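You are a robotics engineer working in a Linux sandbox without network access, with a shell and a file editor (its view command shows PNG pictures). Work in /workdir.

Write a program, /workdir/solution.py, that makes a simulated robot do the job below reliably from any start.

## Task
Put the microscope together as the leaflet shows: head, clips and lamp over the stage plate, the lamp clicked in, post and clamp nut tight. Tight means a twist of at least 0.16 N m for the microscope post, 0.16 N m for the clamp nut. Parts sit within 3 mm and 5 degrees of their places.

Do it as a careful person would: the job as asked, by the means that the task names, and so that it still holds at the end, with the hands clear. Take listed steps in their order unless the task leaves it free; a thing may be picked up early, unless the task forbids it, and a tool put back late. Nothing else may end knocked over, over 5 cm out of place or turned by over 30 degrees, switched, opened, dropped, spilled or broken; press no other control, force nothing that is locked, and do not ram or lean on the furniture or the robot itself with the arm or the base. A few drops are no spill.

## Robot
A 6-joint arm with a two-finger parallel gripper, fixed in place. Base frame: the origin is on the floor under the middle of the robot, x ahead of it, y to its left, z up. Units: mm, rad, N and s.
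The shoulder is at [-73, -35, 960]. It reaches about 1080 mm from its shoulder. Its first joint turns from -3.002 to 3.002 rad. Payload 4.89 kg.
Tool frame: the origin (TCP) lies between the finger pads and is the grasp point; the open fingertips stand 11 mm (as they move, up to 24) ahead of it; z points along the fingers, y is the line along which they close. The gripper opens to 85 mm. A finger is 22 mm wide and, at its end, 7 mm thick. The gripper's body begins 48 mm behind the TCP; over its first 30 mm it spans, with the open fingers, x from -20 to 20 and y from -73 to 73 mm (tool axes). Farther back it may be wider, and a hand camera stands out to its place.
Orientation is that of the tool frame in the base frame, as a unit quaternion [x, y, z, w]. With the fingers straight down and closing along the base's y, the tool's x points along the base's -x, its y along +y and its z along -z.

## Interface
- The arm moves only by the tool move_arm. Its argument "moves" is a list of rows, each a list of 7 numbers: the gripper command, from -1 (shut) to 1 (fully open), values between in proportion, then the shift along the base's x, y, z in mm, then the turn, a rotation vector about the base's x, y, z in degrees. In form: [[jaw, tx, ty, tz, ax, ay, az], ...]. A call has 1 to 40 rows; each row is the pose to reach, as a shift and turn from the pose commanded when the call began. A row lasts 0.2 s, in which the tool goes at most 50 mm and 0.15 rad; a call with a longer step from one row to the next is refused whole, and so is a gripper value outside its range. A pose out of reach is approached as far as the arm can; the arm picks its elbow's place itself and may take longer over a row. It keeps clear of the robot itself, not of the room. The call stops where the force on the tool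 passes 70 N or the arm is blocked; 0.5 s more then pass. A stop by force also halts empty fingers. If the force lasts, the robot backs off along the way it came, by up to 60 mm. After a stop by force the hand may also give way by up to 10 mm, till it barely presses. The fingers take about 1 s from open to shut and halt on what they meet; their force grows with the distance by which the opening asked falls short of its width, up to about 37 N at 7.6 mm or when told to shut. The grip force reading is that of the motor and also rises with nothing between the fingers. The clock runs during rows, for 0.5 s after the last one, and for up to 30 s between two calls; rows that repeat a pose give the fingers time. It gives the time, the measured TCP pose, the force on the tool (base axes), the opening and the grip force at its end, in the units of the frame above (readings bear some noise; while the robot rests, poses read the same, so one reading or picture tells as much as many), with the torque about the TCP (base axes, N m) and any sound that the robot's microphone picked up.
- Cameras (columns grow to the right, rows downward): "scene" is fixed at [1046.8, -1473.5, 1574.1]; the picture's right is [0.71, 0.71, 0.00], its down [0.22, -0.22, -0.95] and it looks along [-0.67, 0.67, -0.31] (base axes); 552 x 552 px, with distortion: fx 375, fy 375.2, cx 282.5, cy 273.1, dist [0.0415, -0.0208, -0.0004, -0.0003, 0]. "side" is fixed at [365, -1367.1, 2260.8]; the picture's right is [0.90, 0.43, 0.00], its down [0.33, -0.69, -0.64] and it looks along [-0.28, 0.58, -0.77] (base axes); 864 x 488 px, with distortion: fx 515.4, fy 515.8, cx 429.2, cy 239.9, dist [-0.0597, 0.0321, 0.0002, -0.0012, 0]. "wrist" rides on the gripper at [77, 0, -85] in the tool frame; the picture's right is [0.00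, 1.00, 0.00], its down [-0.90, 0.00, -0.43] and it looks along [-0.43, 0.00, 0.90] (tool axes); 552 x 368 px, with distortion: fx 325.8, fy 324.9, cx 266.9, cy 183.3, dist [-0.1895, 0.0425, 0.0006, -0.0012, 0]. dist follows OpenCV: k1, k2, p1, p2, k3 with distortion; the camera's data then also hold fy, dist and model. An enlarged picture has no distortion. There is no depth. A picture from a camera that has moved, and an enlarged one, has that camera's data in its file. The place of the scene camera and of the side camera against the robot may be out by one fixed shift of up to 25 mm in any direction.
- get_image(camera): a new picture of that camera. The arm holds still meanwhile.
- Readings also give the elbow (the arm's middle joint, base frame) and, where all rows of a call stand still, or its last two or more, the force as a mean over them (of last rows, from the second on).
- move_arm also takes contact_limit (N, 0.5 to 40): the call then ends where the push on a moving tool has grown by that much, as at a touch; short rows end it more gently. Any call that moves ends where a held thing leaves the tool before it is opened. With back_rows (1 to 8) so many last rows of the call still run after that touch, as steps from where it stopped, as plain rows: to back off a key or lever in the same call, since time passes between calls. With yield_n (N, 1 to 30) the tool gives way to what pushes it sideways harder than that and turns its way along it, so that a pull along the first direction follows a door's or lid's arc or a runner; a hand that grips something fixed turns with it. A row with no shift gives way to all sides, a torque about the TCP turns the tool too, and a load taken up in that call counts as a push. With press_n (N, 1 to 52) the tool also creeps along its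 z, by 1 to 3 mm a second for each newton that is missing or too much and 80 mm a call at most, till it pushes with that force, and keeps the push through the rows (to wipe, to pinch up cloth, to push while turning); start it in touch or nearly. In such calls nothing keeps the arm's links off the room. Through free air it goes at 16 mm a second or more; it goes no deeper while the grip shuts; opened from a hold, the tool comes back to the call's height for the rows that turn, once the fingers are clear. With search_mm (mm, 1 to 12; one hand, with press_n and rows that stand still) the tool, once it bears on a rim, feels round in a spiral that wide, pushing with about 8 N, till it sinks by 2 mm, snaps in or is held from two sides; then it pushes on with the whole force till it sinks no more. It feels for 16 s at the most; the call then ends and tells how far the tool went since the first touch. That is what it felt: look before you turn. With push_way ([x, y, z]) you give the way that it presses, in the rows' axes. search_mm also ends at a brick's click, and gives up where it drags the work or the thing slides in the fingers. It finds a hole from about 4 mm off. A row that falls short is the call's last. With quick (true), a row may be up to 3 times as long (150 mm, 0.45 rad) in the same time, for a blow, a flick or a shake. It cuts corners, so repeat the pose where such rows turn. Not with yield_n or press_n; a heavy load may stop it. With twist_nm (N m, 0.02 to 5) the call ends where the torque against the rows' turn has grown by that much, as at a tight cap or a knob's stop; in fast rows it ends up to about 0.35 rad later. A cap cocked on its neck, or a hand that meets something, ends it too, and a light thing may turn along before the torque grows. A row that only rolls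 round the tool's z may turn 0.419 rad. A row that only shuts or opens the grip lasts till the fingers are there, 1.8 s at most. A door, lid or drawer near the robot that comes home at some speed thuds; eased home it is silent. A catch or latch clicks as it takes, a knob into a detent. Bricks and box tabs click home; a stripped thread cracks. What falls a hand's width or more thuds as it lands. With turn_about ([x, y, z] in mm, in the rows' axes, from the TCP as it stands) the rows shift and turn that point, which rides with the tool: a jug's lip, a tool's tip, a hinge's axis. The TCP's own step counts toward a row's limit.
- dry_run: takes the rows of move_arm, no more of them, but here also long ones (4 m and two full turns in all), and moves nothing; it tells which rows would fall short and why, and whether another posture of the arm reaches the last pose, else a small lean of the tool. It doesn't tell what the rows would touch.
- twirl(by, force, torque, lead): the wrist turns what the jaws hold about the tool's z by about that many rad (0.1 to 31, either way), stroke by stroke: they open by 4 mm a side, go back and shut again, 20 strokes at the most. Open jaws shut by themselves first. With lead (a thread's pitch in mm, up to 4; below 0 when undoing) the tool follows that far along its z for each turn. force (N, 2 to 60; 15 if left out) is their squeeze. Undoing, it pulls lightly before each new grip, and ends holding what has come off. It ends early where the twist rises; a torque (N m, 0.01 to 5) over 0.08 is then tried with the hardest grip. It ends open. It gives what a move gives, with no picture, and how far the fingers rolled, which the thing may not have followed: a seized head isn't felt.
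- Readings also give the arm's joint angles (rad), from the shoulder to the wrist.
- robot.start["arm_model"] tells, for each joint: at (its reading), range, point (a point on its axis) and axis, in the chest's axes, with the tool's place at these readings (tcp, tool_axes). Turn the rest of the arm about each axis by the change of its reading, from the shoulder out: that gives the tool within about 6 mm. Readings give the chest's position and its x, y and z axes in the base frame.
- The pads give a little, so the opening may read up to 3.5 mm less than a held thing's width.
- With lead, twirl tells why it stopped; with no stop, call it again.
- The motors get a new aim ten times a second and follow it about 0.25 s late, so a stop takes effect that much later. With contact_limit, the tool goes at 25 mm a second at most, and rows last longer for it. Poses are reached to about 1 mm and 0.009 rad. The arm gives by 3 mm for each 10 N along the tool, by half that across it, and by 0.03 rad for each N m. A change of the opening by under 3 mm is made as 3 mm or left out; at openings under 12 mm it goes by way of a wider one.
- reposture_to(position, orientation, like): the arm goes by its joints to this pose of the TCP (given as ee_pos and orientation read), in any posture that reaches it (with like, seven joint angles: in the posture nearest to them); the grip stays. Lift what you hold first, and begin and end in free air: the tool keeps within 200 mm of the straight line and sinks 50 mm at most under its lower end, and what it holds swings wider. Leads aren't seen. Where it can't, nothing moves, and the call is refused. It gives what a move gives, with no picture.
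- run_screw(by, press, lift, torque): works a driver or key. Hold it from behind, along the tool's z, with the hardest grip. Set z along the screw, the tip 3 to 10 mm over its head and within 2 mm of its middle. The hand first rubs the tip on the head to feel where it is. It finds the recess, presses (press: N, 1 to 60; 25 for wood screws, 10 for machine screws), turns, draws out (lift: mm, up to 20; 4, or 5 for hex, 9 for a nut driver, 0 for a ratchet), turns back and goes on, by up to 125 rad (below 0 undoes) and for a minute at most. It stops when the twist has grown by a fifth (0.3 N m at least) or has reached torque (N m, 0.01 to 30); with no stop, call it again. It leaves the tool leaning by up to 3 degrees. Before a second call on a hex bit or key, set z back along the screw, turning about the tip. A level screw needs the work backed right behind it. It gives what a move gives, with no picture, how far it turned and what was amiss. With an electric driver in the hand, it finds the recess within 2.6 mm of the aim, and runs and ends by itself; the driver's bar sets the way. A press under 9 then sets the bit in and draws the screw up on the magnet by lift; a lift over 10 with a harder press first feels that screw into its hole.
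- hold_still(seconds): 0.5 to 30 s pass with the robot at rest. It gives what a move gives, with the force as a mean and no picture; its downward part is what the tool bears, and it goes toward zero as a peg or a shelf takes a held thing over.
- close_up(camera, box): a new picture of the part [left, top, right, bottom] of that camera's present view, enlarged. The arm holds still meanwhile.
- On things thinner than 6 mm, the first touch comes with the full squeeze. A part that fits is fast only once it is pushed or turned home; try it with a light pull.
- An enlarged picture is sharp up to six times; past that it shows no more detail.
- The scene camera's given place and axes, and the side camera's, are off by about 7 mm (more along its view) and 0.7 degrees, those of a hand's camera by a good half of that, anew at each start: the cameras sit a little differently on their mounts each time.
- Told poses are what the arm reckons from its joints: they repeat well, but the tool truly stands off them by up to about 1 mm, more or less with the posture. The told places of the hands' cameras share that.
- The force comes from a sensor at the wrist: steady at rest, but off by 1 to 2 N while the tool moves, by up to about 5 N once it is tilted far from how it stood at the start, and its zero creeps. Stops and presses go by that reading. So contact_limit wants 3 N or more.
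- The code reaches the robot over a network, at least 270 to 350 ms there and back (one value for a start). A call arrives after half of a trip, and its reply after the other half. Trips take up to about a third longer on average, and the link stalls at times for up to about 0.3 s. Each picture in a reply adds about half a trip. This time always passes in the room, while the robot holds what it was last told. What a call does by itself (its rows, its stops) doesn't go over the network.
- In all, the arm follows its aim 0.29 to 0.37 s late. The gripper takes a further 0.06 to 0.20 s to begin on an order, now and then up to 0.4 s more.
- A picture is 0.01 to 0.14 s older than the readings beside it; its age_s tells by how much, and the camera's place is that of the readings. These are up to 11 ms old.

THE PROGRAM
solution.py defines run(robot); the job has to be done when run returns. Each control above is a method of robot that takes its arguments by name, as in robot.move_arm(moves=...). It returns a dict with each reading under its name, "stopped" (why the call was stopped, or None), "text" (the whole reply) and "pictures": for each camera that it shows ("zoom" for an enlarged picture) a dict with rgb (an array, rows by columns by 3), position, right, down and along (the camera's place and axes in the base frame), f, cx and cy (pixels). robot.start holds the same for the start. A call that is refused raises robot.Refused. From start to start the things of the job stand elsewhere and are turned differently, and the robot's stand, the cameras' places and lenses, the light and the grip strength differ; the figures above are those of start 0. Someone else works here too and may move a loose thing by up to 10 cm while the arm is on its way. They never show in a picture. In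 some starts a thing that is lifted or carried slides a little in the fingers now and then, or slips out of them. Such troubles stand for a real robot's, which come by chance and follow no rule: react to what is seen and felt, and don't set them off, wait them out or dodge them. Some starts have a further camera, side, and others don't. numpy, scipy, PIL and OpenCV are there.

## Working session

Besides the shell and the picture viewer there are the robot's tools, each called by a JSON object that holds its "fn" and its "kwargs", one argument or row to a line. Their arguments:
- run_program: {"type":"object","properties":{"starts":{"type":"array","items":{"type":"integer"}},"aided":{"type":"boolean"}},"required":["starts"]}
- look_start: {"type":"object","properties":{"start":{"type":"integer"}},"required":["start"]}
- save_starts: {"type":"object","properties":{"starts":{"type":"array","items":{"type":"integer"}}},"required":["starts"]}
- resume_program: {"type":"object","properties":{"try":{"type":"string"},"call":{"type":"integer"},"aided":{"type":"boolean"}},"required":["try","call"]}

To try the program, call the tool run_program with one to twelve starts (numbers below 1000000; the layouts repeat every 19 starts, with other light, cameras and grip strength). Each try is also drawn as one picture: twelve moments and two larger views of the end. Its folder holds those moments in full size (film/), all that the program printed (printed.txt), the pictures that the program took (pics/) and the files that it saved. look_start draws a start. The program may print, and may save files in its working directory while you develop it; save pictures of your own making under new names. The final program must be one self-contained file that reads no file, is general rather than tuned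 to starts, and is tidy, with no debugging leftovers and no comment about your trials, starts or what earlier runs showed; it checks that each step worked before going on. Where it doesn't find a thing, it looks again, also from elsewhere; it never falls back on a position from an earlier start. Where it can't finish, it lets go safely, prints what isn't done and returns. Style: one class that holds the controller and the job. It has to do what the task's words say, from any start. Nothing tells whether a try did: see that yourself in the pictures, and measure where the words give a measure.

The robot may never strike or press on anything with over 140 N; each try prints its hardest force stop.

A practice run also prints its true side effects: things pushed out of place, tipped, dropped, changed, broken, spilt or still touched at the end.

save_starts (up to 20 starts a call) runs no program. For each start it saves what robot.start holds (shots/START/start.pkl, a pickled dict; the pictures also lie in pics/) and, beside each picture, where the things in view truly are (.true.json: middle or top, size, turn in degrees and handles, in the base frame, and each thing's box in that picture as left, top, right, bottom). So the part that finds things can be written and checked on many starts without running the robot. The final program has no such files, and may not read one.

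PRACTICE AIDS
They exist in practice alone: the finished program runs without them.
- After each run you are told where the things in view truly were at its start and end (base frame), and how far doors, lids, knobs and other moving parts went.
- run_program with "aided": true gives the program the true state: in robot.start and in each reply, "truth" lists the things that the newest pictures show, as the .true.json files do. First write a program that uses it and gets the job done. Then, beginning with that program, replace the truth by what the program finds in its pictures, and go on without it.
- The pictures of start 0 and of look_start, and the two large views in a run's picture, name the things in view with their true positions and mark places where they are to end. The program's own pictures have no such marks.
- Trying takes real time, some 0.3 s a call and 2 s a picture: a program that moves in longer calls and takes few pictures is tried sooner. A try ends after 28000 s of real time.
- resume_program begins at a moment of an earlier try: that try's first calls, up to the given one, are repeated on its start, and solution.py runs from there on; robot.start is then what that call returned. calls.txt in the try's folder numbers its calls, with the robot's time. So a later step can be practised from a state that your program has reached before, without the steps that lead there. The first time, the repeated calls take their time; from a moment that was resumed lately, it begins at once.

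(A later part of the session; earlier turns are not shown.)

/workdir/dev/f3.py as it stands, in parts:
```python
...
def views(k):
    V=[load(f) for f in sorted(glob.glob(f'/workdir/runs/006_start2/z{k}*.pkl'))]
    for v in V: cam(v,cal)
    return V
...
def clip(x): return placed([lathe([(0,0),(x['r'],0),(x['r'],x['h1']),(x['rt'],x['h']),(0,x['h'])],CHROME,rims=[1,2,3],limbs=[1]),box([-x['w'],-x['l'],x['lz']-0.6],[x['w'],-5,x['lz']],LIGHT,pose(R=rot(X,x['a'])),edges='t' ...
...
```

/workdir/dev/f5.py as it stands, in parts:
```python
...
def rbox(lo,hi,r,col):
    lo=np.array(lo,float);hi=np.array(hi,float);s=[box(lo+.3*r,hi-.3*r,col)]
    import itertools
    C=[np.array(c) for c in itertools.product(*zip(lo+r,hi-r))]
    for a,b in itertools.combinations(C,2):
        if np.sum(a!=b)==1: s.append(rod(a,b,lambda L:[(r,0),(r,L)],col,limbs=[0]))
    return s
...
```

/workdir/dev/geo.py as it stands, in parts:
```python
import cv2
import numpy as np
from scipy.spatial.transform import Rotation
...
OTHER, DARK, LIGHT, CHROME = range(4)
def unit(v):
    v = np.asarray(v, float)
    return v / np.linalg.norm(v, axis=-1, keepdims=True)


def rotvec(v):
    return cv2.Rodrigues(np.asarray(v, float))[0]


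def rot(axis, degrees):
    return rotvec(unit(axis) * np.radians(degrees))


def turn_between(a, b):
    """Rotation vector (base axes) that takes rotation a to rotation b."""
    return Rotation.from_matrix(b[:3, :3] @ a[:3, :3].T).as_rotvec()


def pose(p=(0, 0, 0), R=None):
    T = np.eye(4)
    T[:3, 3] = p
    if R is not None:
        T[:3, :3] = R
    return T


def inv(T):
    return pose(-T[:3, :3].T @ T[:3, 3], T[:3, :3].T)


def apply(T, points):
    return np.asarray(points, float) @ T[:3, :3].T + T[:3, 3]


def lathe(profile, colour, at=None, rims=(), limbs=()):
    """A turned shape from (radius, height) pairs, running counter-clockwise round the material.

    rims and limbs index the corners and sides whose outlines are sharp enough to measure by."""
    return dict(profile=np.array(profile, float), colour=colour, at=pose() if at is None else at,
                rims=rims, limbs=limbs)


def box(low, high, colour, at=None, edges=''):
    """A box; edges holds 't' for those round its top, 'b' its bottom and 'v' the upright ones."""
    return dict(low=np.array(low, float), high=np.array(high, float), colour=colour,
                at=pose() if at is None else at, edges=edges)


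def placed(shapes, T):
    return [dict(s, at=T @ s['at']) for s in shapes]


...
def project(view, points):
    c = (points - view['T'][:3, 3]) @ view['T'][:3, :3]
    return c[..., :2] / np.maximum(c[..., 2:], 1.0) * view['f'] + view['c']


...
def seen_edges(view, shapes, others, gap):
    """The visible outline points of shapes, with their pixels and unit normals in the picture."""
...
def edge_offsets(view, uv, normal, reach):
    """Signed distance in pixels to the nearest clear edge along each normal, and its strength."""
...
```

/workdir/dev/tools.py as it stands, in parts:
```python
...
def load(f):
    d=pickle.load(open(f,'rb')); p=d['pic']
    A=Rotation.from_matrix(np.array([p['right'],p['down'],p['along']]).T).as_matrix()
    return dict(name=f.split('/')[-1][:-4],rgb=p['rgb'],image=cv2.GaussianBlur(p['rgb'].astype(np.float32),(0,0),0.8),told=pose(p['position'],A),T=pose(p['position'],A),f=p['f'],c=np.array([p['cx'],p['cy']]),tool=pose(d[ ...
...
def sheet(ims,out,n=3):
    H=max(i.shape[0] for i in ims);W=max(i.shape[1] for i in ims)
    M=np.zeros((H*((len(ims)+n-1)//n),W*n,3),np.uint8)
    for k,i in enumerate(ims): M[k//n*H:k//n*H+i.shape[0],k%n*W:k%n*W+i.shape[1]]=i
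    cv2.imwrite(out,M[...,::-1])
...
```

View /workdir/pics/m1.png

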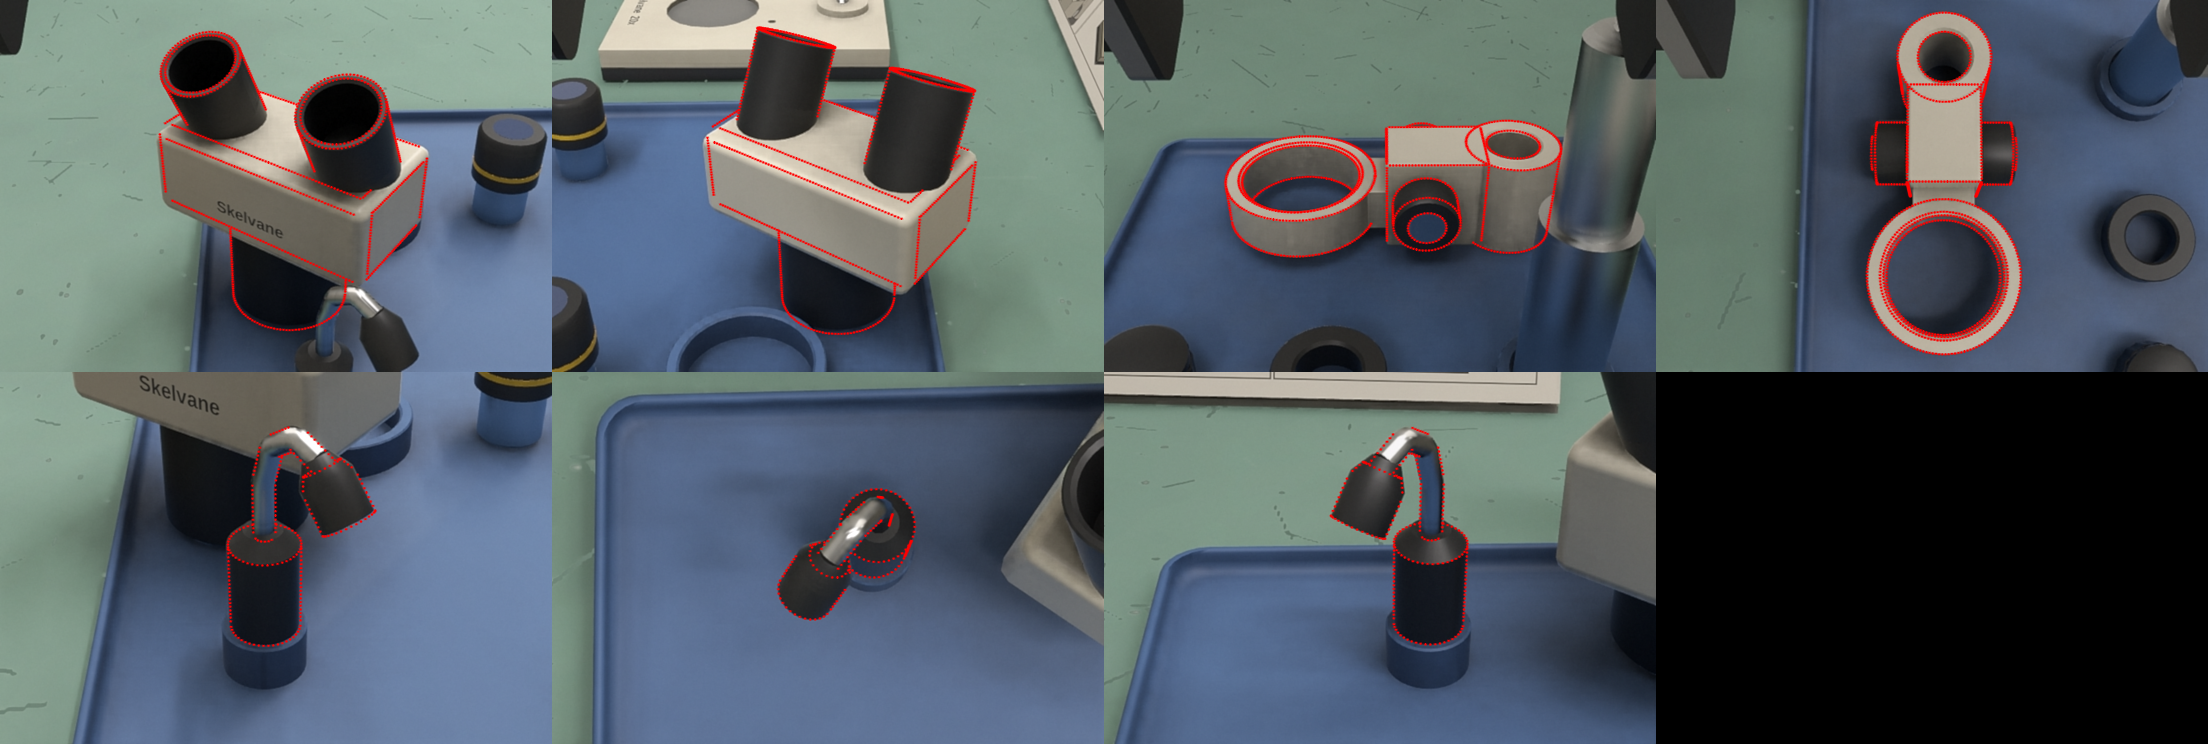

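```bash
cd /workdir/dev
cat > parts.py <<'EOF'


def rod(a, b, profile, colour, **marks):
    """A lathe shape along the line from a to b; profile is a function of the length."""
    a, b = np.array(a, float), np.array(b, float)
    return lathe(profile(np.linalg.norm(b - a)), colour, pose(a, swing(Z, b - a)), **marks)


def disc(x, y, radius, z=0.05):
    return lathe([(radius, z), (0, z)], OTHER, pose([x, y, 0]), rims=[0])


def cup(x, y, outer, inner, height):
    return lathe([(outer, 0), (outer, height), (inner, height), (inner, 0)], OTHER, pose([x, y, 0]),
                 rims=[1, 2], limbs=[0])


def rounded_box(low, high, r, colour):
    low, high = np.array(low, float), np.array(high, float)
    corners = [np.array(c) for c in itertools.product(*zip(low + r, high - r))]
    return [box(low + 0.3 * r, high - 0.3 * r, colour)] + [
        rod(a, b, lambda n: [(r, 0), (r, n)], colour, limbs=[0])
        for a, b in itertools.combinations(corners, 2) if np.sum(a != b) == 1]


TUBES = [pose([x, -13.9, 99.8], rot(X, 25)) for x in (-28, 28)]
NECK = [(0, 0, 27), (0, 0, 42.7), (0, -2.8, 52.9), (0, -9.8, 57.7), (0, -18.9, 53.1)]
SHAPES = {
    'foot': [box([-60, -85, -22], [60, 85, 0], LIGHT, edges='t'),
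             disc(0, -25, 29.4), disc(21, 14, 2.1), disc(-21, 14, 2.1), disc(44, 22, 5.4, 0.2),
             lathe([(16, 0), (16, 4), (3.9, 4)], LIGHT, pose([0, 58, 0]), rims=[1]),
             lathe([(3.9, 4), (3.9, 15.5), (0, 15.5)], CHROME, pose([0, 58, 0]), limbs=[0])],
    'plate': [lathe([(0, 0), (28.3, 0), (29, 0.7), (29, 6.5), (28.5, 7), (0, 7)], DARK, rims=[2, 3])],
    'clip': [lathe([(0, -10), (1.9, -10), (1.9, 0), (6, 0), (6, 11.5), (5, 12.6)], CHROME, rims=[3, 5], limbs=[1, 3]),
             lathe([(5, 12.6), (0, 12.6)], LIGHT),
             box([-4, -44, 2.8], [4, -5, 3.6], LIGHT, edges='t')],
    'lamp': [lathe([(0, 0), (9, 0), (9, 24.8), (3.5, 27.5), (0, 27.5)], DARK, rims=[1, 2], limbs=[1]),
             lathe([(0, -10), (2.9, -10), (2.9, 0)], CHROME, limbs=[1]),
             rod((0, -17.5, 53), (0, -25.5, 42.1), lambda n: [(0, 0), (4, 0), (6.4, 3.7), (6.4, n), (0, n)], DARK,
                 rims=[3], limbs=[1, 2])]
    + [rod(a, b, lambda n: [(0, 0), (2.7, 0), (2.7, n), (0, n)], CHROME, limbs=[1]) for a, b in zip(NECK, NECK[1:])],
    'post': [lathe([(0, 0), (13, 0), (13, 70), (10, 70), (10, 118.5), (8, 120.7), (3.9, 120.7), (3.9, 133), (0, 133)],
                   CHROME, rims=[2, 3, 4, 5, 7], limbs=[1, 3, 6])],
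    'ring': [lathe([(10.3, 0.8), (18, 0.8), (18, 11.3), (10.3, 11.3), (10.3, 0.8)], DARK, rims=[0, 1, 2, 3], limbs=[1])],
    'arm': [lathe([(10.2, 0), (18, 0), (18, 40), (10.2, 40), (10.2, 0)], LIGHT, rims=[1, 2, 3], limbs=[1]),
            lathe([(23.3, 9), (29.5, 9), (29.5, 26), (24.5, 26), (23.3, 25), (23.3, 9)], LIGHT, pose([0, -83, 0]),
                  rims=[0, 1, 2, 3], limbs=[1]),
            box([-14, -48.8, 2], [14, -12, 39.7], LIGHT, edges='t'), box([-11, -57, 10], [11, -48.8, 25], LIGHT)]
    + [lathe([(0, 14.3), (12.5, 14.3), (12.5, 26.6), (7, 28.6), (0, 28.6)], DARK, pose([0, -34, 21.5], rot(Y, a)),
             rims=[1, 2, 3], limbs=[1]) for a in (-90, 90)],
    'nut': [lathe([(0, 0.7), (15.1, 0.7), (15.1, 12), (14.6, 12), (14.6, 15.8), (8, 17.5), (0, 18)], DARK,
                  rims=[1, 4], limbs=[1])],
    'head': [lathe([(0, 0), (21.5, 0), (22.8, 1.5), (22.8, 40)], DARK, rims=[2], limbs=[2])]
    + rounded_box([-44, -22, 40], [44, 22, 73.7], 3, LIGHT)
    + [lathe([(14.4, -38), (14.4, 0), (12.7, 0), (11.6, -1.2), (11.6, -22), (0, -22)], DARK, at, rims=[1, 2], limbs=[0])
       for at in TUBES],
    'eyepiece': [lathe([(0, 0.5), (11.2, 0.5), (11.2, 20)], CHROME, rims=[1], limbs=[1]),
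                 lathe([(11.2, 20), (14.3, 20), (14.3, 25.6), (14.3, 27.8), (14.3, 41.5), (12.9, 44), (8.5, 44)], DARK,
                       rims=[1, 2, 3, 5, 6], limbs=[1, 3]),
                 lathe([(8.5, 44), (0, 44)], OTHER)],
}
EOF
python3 - <<'EOF'
s=open('geo.py').read()
s=s.replace("import cv2\n","import itertools\n\nimport cv2\n",1)
s=s.replace('''def turn_between(''','''def swing(a, b):
    """The least rotation that takes direction a to direction b."""
    a, b = unit(a), unit(b)
    axis = np.cross(a, b)
    if np.linalg.norm(axis) < 1e-9:
        axis = np.cross(a, Y if abs(a[1]) < 0.9 else X)
    return rotvec(unit(axis) * np.arccos(np.clip(a @ b, -1, 1)))


def turn_between(''',1)
open('geo.py','w').write(s)
EOF
cat > ctl_1.py <<'EOF'


CAMERA_MOUNT = pose([77, 0, -85], Rotation.from_matrix([[0, -0.9028, -0.43], [1, 0, 0], [0, -0.43, 0.9028]]).as_matrix())
DOWN = np.diag([-1.0, 1.0, -1.0])


def tip(width):
    """How far the fingertips stand ahead of the TCP at this opening."""
    return 24.3 - 57.15 * (1 - np.sqrt(1 - ((width / 2 - 5.87) / 57.15) ** 2))


class MicroscopeJob:
    """Controls the arm and assembles the microscope."""

    def __init__(self, robot):
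        self.robot = robot
        model = robot.start['arm_model']
        points = np.array(model['point']) + robot.start['chest position']
        side = unit(model['axis'][1])
        flat = points - np.outer(points @ side, side)
        self.shoulder = points[0]
        self.side_offset = (points[6] - points[0]) @ side
        self.upper_arm = np.linalg.norm(flat[3] - flat[1])
        self.forearm = np.linalg.norm(flat[4] - flat[3])
        tcp, axes = np.array(model['tcp']) + robot.start['chest position'], np.array(model['tool_axes'])
        self.hand_length = (tcp - points[5]) @ axes[2]
        self.wrist_length = (points[4] - points[6]) @ unit(model['axis'][5])
        self.roll_limit = model['range'][6][1]
        self.lens = robot.start['pictures']['wrist']
        self.camera_error = pose()
        self.jaw = 1.0
        self.take(robot.start)

    # ---------------------------------------------------------------- arm

    def take(self, reply):
        self.reply = reply
        self.tool = pose(reply['ee_pos'], Rotation.from_quat(reply['orientation']).as_matrix())
        self.force = np.array(reply['contact_force'], float)
        self.width = float(reply['gripper_width'])
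        return reply

    def posture(self, T):
        """Elbow-up posture for the tool pose T: the angles that orient the tool, the wrist's
        joints and the reach to spare in mm (negative where T can't be taken)."""
        z = T[:3, 2]
        wrist = T[:3, 3] - self.hand_length * z
        r = wrist - self.shoulder
        pan = np.arctan2(r[1], r[0]) - np.arcsin(min(1.0, self.side_offset / np.hypot(r[0], r[1])))
        out, side = np.array([np.cos(pan), np.sin(pan), 0]), np.array([-np.sin(pan), np.cos(pan), 0])
        axis = unit(np.cross(side, z))
        inner = wrist + self.wrist_length * axis
        span = np.hypot((inner - self.shoulder) @ out, inner[2] - self.shoulder[2])
        roll = np.arctan2(-axis @ T[:3, 1], axis @ T[:3, 0])
        angles = np.array([pan, np.arctan2(axis[2], -axis @ out), np.arccos(side @ z), roll])
        spare = min(self.upper_arm + self.forearm - 8 - span, span - 240, 300 * (self.roll_limit - 0.12 - abs(roll)))
        return angles, np.array([wrist, inner, inner - self.side_offset * side]), spare

    @staticmethod
    def orientation(angles):
        pan, pitch, yaw, roll = angles
        out, side = np.array([np.cos(pan), np.sin(pan), 0]), np.array([-np.sin(pan), np.cos(pan), 0])
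        axis = -out * np.cos(pitch) + Z * np.sin(pitch)
        z = side * np.cos(yaw) + np.cross(axis, side) * np.sin(yaw)
        x = axis * np.cos(roll) + np.cross(z, axis) * np.sin(roll)
        return np.c_[x, np.cross(z, x), z]

    def between(self, a, b, step=40.0, turn=0.13):
        """Poses from a (left out) to b on a straight line, turning the way the wrist's range allows."""
        qa, qb = self.posture(a)[0], self.posture(b)[0]
        n = int(max(1, np.ceil(np.linalg.norm(b[:3, 3] - a[:3, 3]) / step),
                    np.ceil(np.linalg.norm(turn_between(a, b)) / turn), np.ceil(abs(qb[3] - qa[3]) / turn)))
        while True:
            way = [pose(a[:3, 3] + (b[:3, 3] - a[:3, 3]) * k / n, self.orientation(qa + (qb - qa) * k / n))
                   for k in range(1, n + 1)]
            if max(np.linalg.norm(turn_between(p, q)) for p, q in zip([a] + way, way)) <= 1.1 * turn:
                return way
            n += 1 + n // 8

    def follow(self, way, settle=2, **options):
        """Runs through these tool poses; False if a call was stopped."""
        way = list(way) + [way[-1]] * settle
        origin = self.tool
        for first in range(0, len(way), 40):
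            part = way[first:first + 40]
            rows = [[self.jaw, *(T[:3, 3] - origin[:3, 3]), *np.degrees(turn_between(origin, T))] for T in part]
            self.take(self.robot.move_arm(moves=[[float(v) for v in row] for row in rows], **options))
            origin = part[-1]
            if self.reply['stopped'] or np.linalg.norm(self.tool[:3, 3] - origin[:3, 3]) > 15:
                return False
        return True

    def move(self, T, step=40.0, turn=0.13, **options):
        return self.follow(self.between(self.tool, T, step, turn), **options)

    def set_jaws(self, width):
        self.jaw = float(np.clip(width / 42.5 - 1, -1, 1))
        self.take(self.robot.move_arm(moves=[[self.jaw, 0, 0, 0, 0, 0, 0]] * 2))

    # ---------------------------------------------------------------- pictures

    def picture(self, centre, radius):
        """An enlarged, undistorted wrist picture of the ball round centre."""
        lens = self.lens
        height, width = lens['rgb'].shape[:2]
        c = apply(inv(self.tool @ CAMERA_MOUNT @ self.camera_error), centre)
        xy = c[:2] / c[2]
        r2 = xy @ xy
        u, v = xy * (1 + lens['dist'][0] * r2 + lens['dist'][1] * r2 * r2) * lens['f'] + [lens['cx'], lens['cy']]
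        half = float(np.clip(lens['f'] * radius / c[2], height / 12, height / 2))
        wide = min(half * width / height, width / 2)
        u, v = np.clip(u, wide, width - wide), np.clip(v, half, height - half)
        shot = self.robot.close_up(camera='wrist', box=[int(u - wide), int(v - half), int(u + wide), int(v + half)])
        return self.make_view(shot['pictures']['zoom'])

    def make_view(self, shot):
        axes = Rotation.from_matrix(np.array([shot['right'], shot['down'], shot['along']]).T).as_matrix()
        told = pose(shot['position'], axes)
        image = cv2.GaussianBlur(np.asarray(shot['rgb'], np.float32), (0, 0), 0.9)
        return dict(image=image, told=told, T=told @ self.camera_error, f=shot['f'],
                    c=np.array([shot['cx'], shot['cy']]), tool=self.tool, width=self.width)

    def viewpoint(self, centre, distance, heading, slant):
        """Tool pose whose camera sees centre above the fingers, looking slant degrees off the vertical."""
        R = rot(Z, heading) @ rot(Y, 15 - slant) @ DOWN
        eye = centre - distance * (R @ rot(Y, -15) @ Z)
        return pose(eye - R @ CAMERA_MOUNT[:3, 3], R)
EOF
cat > dbg.py <<'EOF'


import pickle
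from PIL import Image
np.set_printoptions(suppress=True, precision=2, linewidth=220)
_STD = ('time_s','ee_pos','orientation','contact_force','wrist_torque','gripper_width','grasp_force','joint angles','elbow','chest position','chest axes',"joints allow a turn about the tool's z of")
class Dbg(MicroscopeJob):
    nview = 0; tag = ''
    def make_view(s, shot):
        v = super().make_view(shot); s.nview += 1
        pickle.dump(dict(pic=shot, p=s.tool[:3,3], R=s.tool[:3,:3], q=None, w=s.width, truth=s.reply.get('truth'), err=s.camera_error), open(f'v{s.nview:03d}{s.tag}.pkl','wb'))
        return v
    def say(s, t=''):
        l = s.reply
        print(t, 't', l['time_s'], 'p', s.tool[:3,3], 'F', s.force, 'T', l['wrist_torque'], 'w', s.width, 'g', l['grasp_force'], 'stop', l['stopped'], [x for x in l['text'].split('\n') if x.split(':')[0] not in _STD])
EOF
cat > e2.py <<'EOF'
def run(robot):
    j = Dbg(robot)
    print(j.side_offset, j.upper_arm, j.forearm, j.hand_length, j.wrist_length)
    j.move(pose([400, 350, 1120], rot(Z, 35) @ rot(Y, -10) @ DOWN))
    j.tag='_wide'; r = robot.get_image(camera='wrist'); truth = r['truth']; pickle.dump(truth, open('truth.pkl','wb'))
    j.picture(j.tool[:3,3]+[150,100,-350], 1000)
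    f = [t for t in truth if 'foot' in t['name']][0]
    F = pose([*f['centre'][:2], 762], rot(Z, f['yaw']))
    j.tag='_fing'; j.picture(apply(j.tool,[0,0,5]), 38)
    for tag, c, rad, L in [('_L', [-245, -10, 0], 150, [(420, -40, 25), (420, 40, 25), (420, 0, 8)]), ('_R', [235, 0, 0], 150, [(420, -40, 25), (420, 40, 25), (420, 0, 8)]),
                           ('_F', [0, 0, 0], 85, [(330, 0, 15), (260, -90, 25), (260, -60, 50), (280, 0, 50), (260, 60, 50), (260, 90, 25), (230, 130, 15), (230, 0, 10), (230, -130, 15)])]:
        c = apply(F, c); j.tag = tag
        az = np.degrees(np.arctan2(c[1], c[0]-60))
        for d, h, sl in L:
            for extra, k in itertools.product((0, 8, 16, 24), (1, .7, .4)):
                T = j.viewpoint(c, d, az + h*k, sl + extra)
                if j.posture(T)[2] > 0: break
            else: print('none', tag, h); continue
            if tag == '_F' and j.tool[2,3] < 930: j.move(pose([0,0,25]) @ j.tool, settle=0)
            if not j.move(T, settle=3): j.say('fail')
            j.picture(c, rad)
EOF
cat > mk.sh <<'EOF'
cd /workdir/dev; cat geo.py parts.py ctl_*.py > core.py; cat core.py "$@" > ../solution.py
EOF
sh mk.sh dbg.py e2.py; python3 - <<'EOF'
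from core import *
import pickle
class R: start=pickle.load(open('/workdir/shots/0/start.pkl','rb'))
j=MicroscopeJob(R); print(j.side_offset, j.upper_arm, j.forearm, j.hand_length, j.wrist_length); a=j.posture(j.tool); print(a, j.orientation(a[0]).round(3))
EOF
```

```text
133.98797203261233 424.9878108035168 392.0495618338068 242.04865000000012 100.02588586785576
(array([1.82997062, 0.        , 1.57079633, 1.82997062]), array([[-224.9       ,  552.2       , 1305.64865   ],
       [-199.2651146 ,  455.51478658, 1305.64865   ],
       [ -69.75208346,  489.85356076, 1305.64865   ]]), np.float64(195.69154595773512)) [[-1. -0. -0.]
 [ 0.  1. -0.]
 [ 0. -0. -1.]]
```

{"fn": "run_program", "kwargs": {
  "starts": [0,1],
  "aided": true
}}

```text
start 0: the program crashed; ended at 6 s after 3 calls; force stops 0; side effects: none; picture: runs/007_start0/film.png
truly, at the start (base frame, mm): round stage plate middle [187.0, 823.0, 754.0], turned -47.0 degrees; stage clip middle [134.0, 742.0, 758.0], turned -47.0 degrees; stop ring middle [89.0, 841.0, 750.0], turned -47.0 degrees; focus arm middle [46.0, 917.0, 764.0], turned -47.0 degrees; microscope head middle [438.0, 439.0, 797.0], turned -87.0 degrees; eyepiece middle [350.0, 553.0, 766.0], turned -46.0 degrees; eyepiece middle [395.0, 506.0, 766.0], turned -46.0 degrees; spot lamp middle [421.0, 542.0, 752.0], turned -84.0 degrees; microscope post middle [140.0, 888.0, 811.0], turned -47.0 degrees; clamp nut middle [47.0, 802.0, 753.0], turned -47.0 degrees
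truly, at the end (base frame, mm): round stage plate middle [187.0, 823.0, 754.0], turned -47.0 degrees; stop ring middle [89.0, 841.0, 750.0], turned -47.0 degrees; focus arm middle [46.0, 917.0, 764.0], turned -47.0 degrees; microscope head middle [438.0, 439.0, 797.0], turned -87.0 degrees; eyepiece middle [350.0, 553.0, 766.0], turned -46.0 degrees; eyepiece middle [395.0, 506.0, 766.0], turned -46.0 degrees; spot lamp middle [421.0, 542.0, 752.0], turned -84.0 degrees; microscope post middle [140.0, 888.0, 811.0], turned -47.0 degrees; clamp nut middle [47.0, 802.0, 753.0], turned -47.0 degrees; blue parts tray middle [448.0, 530.0, 748.0], turned -46.0 degrees
133.98797203261233 424.9878108035168 392.0495618338068 242.04865000000012 100.02588586785576
Traceback (most recent call last):
  File "solution.py", line 384, in run
    f = [t for t in truth if 'foot' in t['name']][0]
        ~~~~~~~~~~~~~~~~~~~~~~~~~~~~~~~~~~~~~~~~~^^^
IndexError: list index out of range

start 1: the program crashed; ended at 5 s after 3 calls; force stops 0; side effects: none; picture: runs/007_start1/film.png
truly, at the start (base frame, mm): round stage plate middle [163.0, 791.0, 754.0], turned -49.0 degrees; stage clip middle [53.0, 727.0, 749.0], turned -11.0 degrees; stage clip middle [106.0, 713.0, 758.0], turned -49.0 degrees; stop ring middle [65.0, 813.0, 750.0], turned -49.0 degrees; focus arm middle [25.0, 890.0, 764.0], turned -49.0 degrees; microscope head middle [479.0, 458.0, 797.0], turned -53.0 degrees; eyepiece middle [324.0, 515.0, 766.0], turned -53.0 degrees; eyepiece middle [393.0, 401.0, 766.0], turned -138.0 degrees; spot lamp middle [446.0, 542.0, 752.0], turned -92.0 degrees; microscope post middle [118.0, 858.0, 811.0], turned -49.0 degrees; clamp nut middle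 [22.0, 776.0, 753.0], turned -49.0 degrees
truly, at the end (base frame, mm): round stage plate middle [163.0, 791.0, 754.0], turned -49.0 degrees; stage clip middle [53.0, 727.0, 749.0], turned -11.0 degrees; stage clip middle [106.0, 713.0, 758.0], turned -49.0 degrees; stop ring middle [65.0, 813.0, 750.0], turned -49.0 degrees; focus arm middle [25.0, 890.0, 764.0], turned -49.0 degrees; microscope head middle [479.0, 458.0, 797.0], turned -53.0 degrees; eyepiece middle [324.0, 515.0, 766.0], turned -53.0 degrees; eyepiece middle [393.0, 401.0, 766.0], turned -138.0 degrees; spot lamp middle [446.0, 542.0, 752.0], turned -92.0 degrees; microscope post middle [118.0, 858.0, 811.0], turned -49.0 degrees; clamp nut middle [22.0, 776.0, 753.0], turned -49.0 degrees; blue parts tray middle [419.0, 481.0, 748.0], turned -53.0 degrees
133.96106324424352 424.977231456219 391.99285679839505 242.01107 99.98576974214477
Traceback (most recent call last):
  File "solution.py", line 384, in run
    f = [t for t in truth if 'foot' in t['name']][0]
        ~~~~~~~~~~~~~~~~~~~~~~~~~~~~~~~~~~~~~~~~~^^^
IndexError: list index out of range
```

```bash
cd /workdir/dev; python3 - <<'EOF'
from tools import *
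V=[load(f'/workdir/runs/007_start{i}/v001_wide.pkl') for i in (0,1)]
print([(v['f'],v['c'],v['rgb'].shape) for v in V])
sheet([v['rgb'][::-1,::-1] for v in V],'/workdir/pics/m1.png',2)
import json
for i in range(19):
    s=pickle.load(open(f'/workdir/shots/{i}/start.pkl','rb')); p=s['ee_pos']
    t=json.load(open(f'/workdir/shots/{i}/pics/000_scene.true.json'))['things']
    a=np.mean([o['centre'] for o in t if o['name'] in('clamp nut','microscope post','microscope head','eyepiece')],axis=0)
    print(i,int(np.degrees(np.arctan2(p[1],p[0]-60))),int(np.degrees(np.arctan2(a[1],a[0]-60))),end=' | ')
EOF
```

```text
[(262.0, array([263.2, 185.9]), (372, 552, 3)), (262.0, array([263.2, 185.9]), (372, 552, 3))]
0 117 71 | 1 106 70 | 2 50 58 | 3 33 59 | 4 61 62 | 5 66 65 | 6 60 30 | 7 85 63 | 8 84 64 | 9 74 68 | 10 65 67 | 11 89 71 | 12 73 70 | 13 91 64 | 14 57 67 | 15 76 68 | 16 35 30 | 17 107 69 | 18 39 69 | 
```

View /workdir/pics/m1.png

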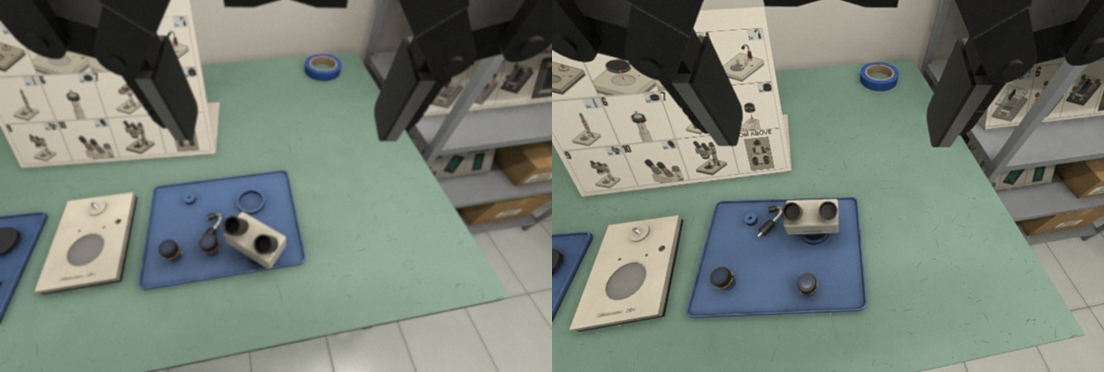

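```bash
cd /workdir/dev; cat >> geo.py <<'EOF'


def fit(shapes, T, views, others=(), reaches=(2.5, 1.6, 1.0, 0.6, 0.4, 0.3), slack=(5, 5, 5, 5, 5, 5),
        axes=np.eye(3), pivot=(0, 0, 0), wobble=0.3, camera=None):
    """Refines the pose T till the outlines of shapes lie on the edges in the views.

    slack is how far T may be off, in mm along and degrees about axes; wobble how far each view's
    place may be. With camera (the mount's error so far) that is refined too. Returns the pose,
    the share of the outline that found an edge, the mount's error, and each view's own shift."""
    prior = np.r_[slack[:3], np.radians(slack[3:]), [10, 10, 15], np.radians([1, 1, 1]), [wobble] * 3 * len(views)]
    prior = 1 / prior ** 2
    total, support = np.zeros(len(prior)), 0.0
    for reach in reaches:
        centre, rows, offsets, weights, scales = apply(T, pivot), [], [], [], []
        for i, view in enumerate(views):
            at = view['T'] if camera is None else view['told'] @ camera
            view = dict(view, T=pose(total[12 + 3 * i:15 + 3 * i]) @ at)
            px = view['f'] / np.linalg.norm(centre - at[:3, 3])
            hidden = list(others) + view.get('hand', [])
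            points, uv, normal = seen_edges(view, placed(shapes, T), hidden, max(0.7, 3 / px))
            if len(points) < 5:
                continue
            offset, strength = edge_offsets(view, uv, normal, max(1.6, reach * px))
            c = apply(inv(view['T']), points)
            slope = np.c_[normal, -np.sum(normal * c[:, :2], axis=1) / c[:, 2]] * view['f'] / c[:, 2:]
            world = slope @ at[:3, :3].T
            row = np.zeros((len(points), len(prior)))
            row[:, :6] = np.c_[world @ axes, np.cross(points - centre, world) @ axes]
            if camera is not None:
                row[:, 6:12] = -np.c_[slope, np.cross(c, slope)]
            row[:, 12 + 3 * i:15 + 3 * i] = -world
            rows.append(row)
            offsets.append(offset)
            weights.append(np.clip((strength - 1.2) / 4, 0, 1))
            scales.append(np.full(len(points), [max(0.6, 0.4 * reach * px), max(1.0, 0.25 * px)], dtype='2f'))
        if not rows:
            return T, 0.0, camera, total[12:].reshape(-1, 3)
        J, offset, weight, scale = np.vstack(rows), np.concatenate(offsets), np.concatenate(weights), np.vstack(scales)
        step = np.zeros(len(prior))
        for _ in range(6):
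            w = weight / (1 + ((offset - J @ step) / scale[:, 0]) ** 2) ** 2 / scale[:, 0] ** 2 / 3
            step = np.linalg.solve((J.T * w) @ J + np.diag(prior), (J.T * w) @ offset - prior * total)
        total += step
        support = float(np.mean(weight * (np.abs(offset - J @ step) < scale[:, 1])))
        T = pose(centre + axes @ step[:3], rotvec(axes @ step[3:6])) @ pose(-centre) @ T
        if camera is not None:
            camera = camera @ pose(step[6:9], rotvec(step[9:12]))
    return T, support, camera, total[12:].reshape(-1, 3)


def from_above(view, image, height, low, high, cell):
    """The image laid onto a level plane; rows run along y and columns along x."""
    x, y = np.meshgrid(np.arange(low[0], high[0], cell), np.arange(low[1], high[1], cell))
    uv = project(view, np.dstack([x, y, np.full(x.shape, height)]))
    return cv2.remap(image, uv.astype(np.float32), None, cv2.INTER_LINEAR)
EOF
python3 - <<'EOF'
s=open('geo.py').read()
s=s.replace("scales.append(np.full(len(points), [max(0.6, 0.4 * reach * px), max(1.0, 0.25 * px)], dtype='2f'))","scales.append(np.tile([max(0.6, 0.4 * reach * px), max(1.0, 0.25 * px)], (len(points), 1)))")
open('geo.py','w').write(s)
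s=open('ctl_1.py').read()
s=s.replace('''class MicroscopeJob:''','''def hand_boxes(width):
    """The fingers, links, body and camera as boxes (low and high corners) in the tool frame."""
    h, t = width / 2, tip(width)
    side = np.array([[[-11, h, t - 14], [11, h + 8, t]], [[-11, h, t - 38], [11, h + 13, t - 14]],
                     [[-19, h, t - 60], [19, h + 32, t - 38]], [[-20, 0, -90], [20, max(h + 32, 68), -50]]])
    other = np.stack([side[:, 0], side[:, 1]], axis=1)
    other[:, :, 1] = -side[:, ::-1, 1]
    return np.vstack([side, other, [[[-52, -42, -150], [40, 42, -70]], [[40, -17, -125], [104, 17, -78]],
                                    [[-45, -45, -300], [45, 45, -150]]]])


class MicroscopeJob:''')
s=s.replace('''        return dict(image=image, told=told, T=told @ self.camera_error, f=shot['f'],
                    c=np.array([shot['cx'], shot['cy']]), tool=self.tool, width=self.width)''','''        tool = told @ inv(CAMERA_MOUNT)
        return dict(image=image, told=told, T=told @ self.camera_error, f=shot['f'], tool=tool,
                    c=np.array([shot['cx'], shot['cy']]),
                    hand=[box(low, high, DARK, tool) for low, high in hand_boxes(self.width)[:8]])''')
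open('ctl_1.py','w').write(s)
EOF
cat > ctl_2.py <<'EOF'

    # ---------------------------------------------------------------- finding the work

    def foot_in(self, view):
        """The foot's pose if this view shows it: a pale oblong of its size that bears its holes."""
        image = view['image']
        bright = image.sum(axis=2)
        pale = (image[..., 0] > 0.96 * image[..., 1]) & (bright > 0.55 * np.percentile(bright, 98))
        low, cell = view['T'][:2, 3] - 700, 2.0
        plan = from_above(view, pale.astype(np.uint8), BENCH_GUESS + 22, low, low + 1400, cell)
        plan = cv2.morphologyEx(plan, cv2.MORPH_OPEN, np.ones((5, 5), np.uint8))
        best = (None, 0.55)
        for contour in cv2.findContours(plan, cv2.RETR_EXTERNAL, cv2.CHAIN_APPROX_SIMPLE)[0]:
            centre, size, angle = cv2.minAreaRect(contour)
            short, long = sorted(np.array(size) * cell)
            if not (100 < short < 155 and 140 < long < 210):
                continue
            middle = np.r_[low + np.array(centre) * cell, BENCH_GUESS + 22]
            for flip, scale in itertools.product((0, 180), (1.0, 172 / long)):
                eye = view['T'][:3, 3]
                T = pose(eye + (middle - eye) * scale, rot(Z, angle + flip + 90 * (size[0] > size[1])))
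                T, support = fit(SHAPES['foot'], T, [view], reaches=(12, 8, 5, 3, 2, 1), slack=(20, 20, 20, 1, 1, 10))[:2]
                support *= fit(SHAPES['foot'][1:], T, [view], reaches=(1,), slack=[0.1] * 6)[1]
                if support > best[1]:
                    best = (T, support)
        return best[0]

    def search_foot(self):
        """Sweeps the surroundings with the wrist camera, starting where the arm stands."""
        r = self.tool[:3, 3] - self.shoulder
        first = np.degrees(np.arctan2(r[1], r[0]))
        for radius, turn in itertools.product((500, 620), (0, -30, -60, 30, 60, -90, 90)):
            R = rot(Z, first + turn)
            T = pose(self.shoulder + R @ [radius, 0, 160], R @ rot(Y, -12) @ DOWN)
            if abs(first + turn) < 140 and self.move(T):
                foot = self.foot_in(self.picture(apply(T, [0, 0, 300]), 1000))
                if foot is not None:
                    return foot
        return None
EOF
sed -i 's/^DOWN = np.diag.*/&\nBENCH_GUESS = 740.0/' ctl_1.py
python3 - <<'EOF'
s=open('e2.py').read()
a=s.index("    print(j.side");b=s.index("    j.tag='_fing'")
s=s[:a]+"    j.tag='_wide'; F = j.search_foot(); print(F[:3,3], j.nview)\n"+s[b:]
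open('e2.py','w').write(s)
EOF
sh mk.sh dbg.py e2.py; cat > t.py <<'EOF'
from core import *
import pickle, glob, time
np.set_printoptions(suppress=True,precision=2,linewidth=200)
class R: start=pickle.load(open('/workdir/shots/0/start.pkl','rb'))
def job(): return MicroscopeJob(R)
def ld(j,f,err=False):
    d=pickle.load(open(f,'rb')); j.tool=pose(d['p'],d['R']); j.width=d['w']
    if err: j.camera_error=d['err']
    v=MicroscopeJob.make_view(j,d['pic']); v['rgb']=d['pic']['rgb']; v['ee']=j.tool; v['name']=f.split('/')[-1][:-4]; v['truth']=d.get('truth'); return v
def draw(view,shapes,others=[],sc=1,gap=1.5,im=None,col=(255,0,0)):
    im=cv2.resize(view['rgb'],None,fx=sc,fy=sc,interpolation=cv2.INTER_CUBIC) if im is None else im[::-1,::-1].copy()
    if shapes:
        P,uv,n=seen_edges(view,shapes,others,gap)
        for u in uv: cv2.circle(im,tuple(np.round(((u+.5)*sc-.5)*16).astype(int)),9,col,-1,cv2.LINE_AA,4)
    return im[::-1,::-1]
def sheet(ims,out='/workdir/pics/m1.png',n=3,sc=1):
    H=max(i.shape[0] for i in ims);W=max(i.shape[1] for i in ims)
    M=np.zeros((H*((len(ims)+n-1)//n),W*n,3),np.uint8)
    for k,i in enumerate(ims): M[k//n*H:k//n*H+i.shape[0],k%n*W:k%n*W+i.shape[1]]=i
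    cv2.imwrite(out,cv2.resize(M[...,::-1],None,fx=sc,fy=sc,interpolation=cv2.INTER_AREA))
def lab(im,t):
    im=im.copy(); cv2.putText(im,str(t),(4,18),0,0.6,(255,255,0),2); return im
def yaw(T): return np.degrees(np.arctan2(T[1,0],T[0,0]))
EOF
python3 - <<'EOF'
from t import *
j=job()
for i in (0,1):
    t=time.time();F=j.foot_in(ld(j,f'/workdir/runs/007_start{i}/v001_wide.pkl')); print(F[:3,3],yaw(F),time.time()-t)
EOF
```

```text
[285.19 696.22 764.17] -45.0657326733685 0.10612940788269043
[245.13 661.79 764.5 ] -44.92391480999444 0.08801960945129395
```

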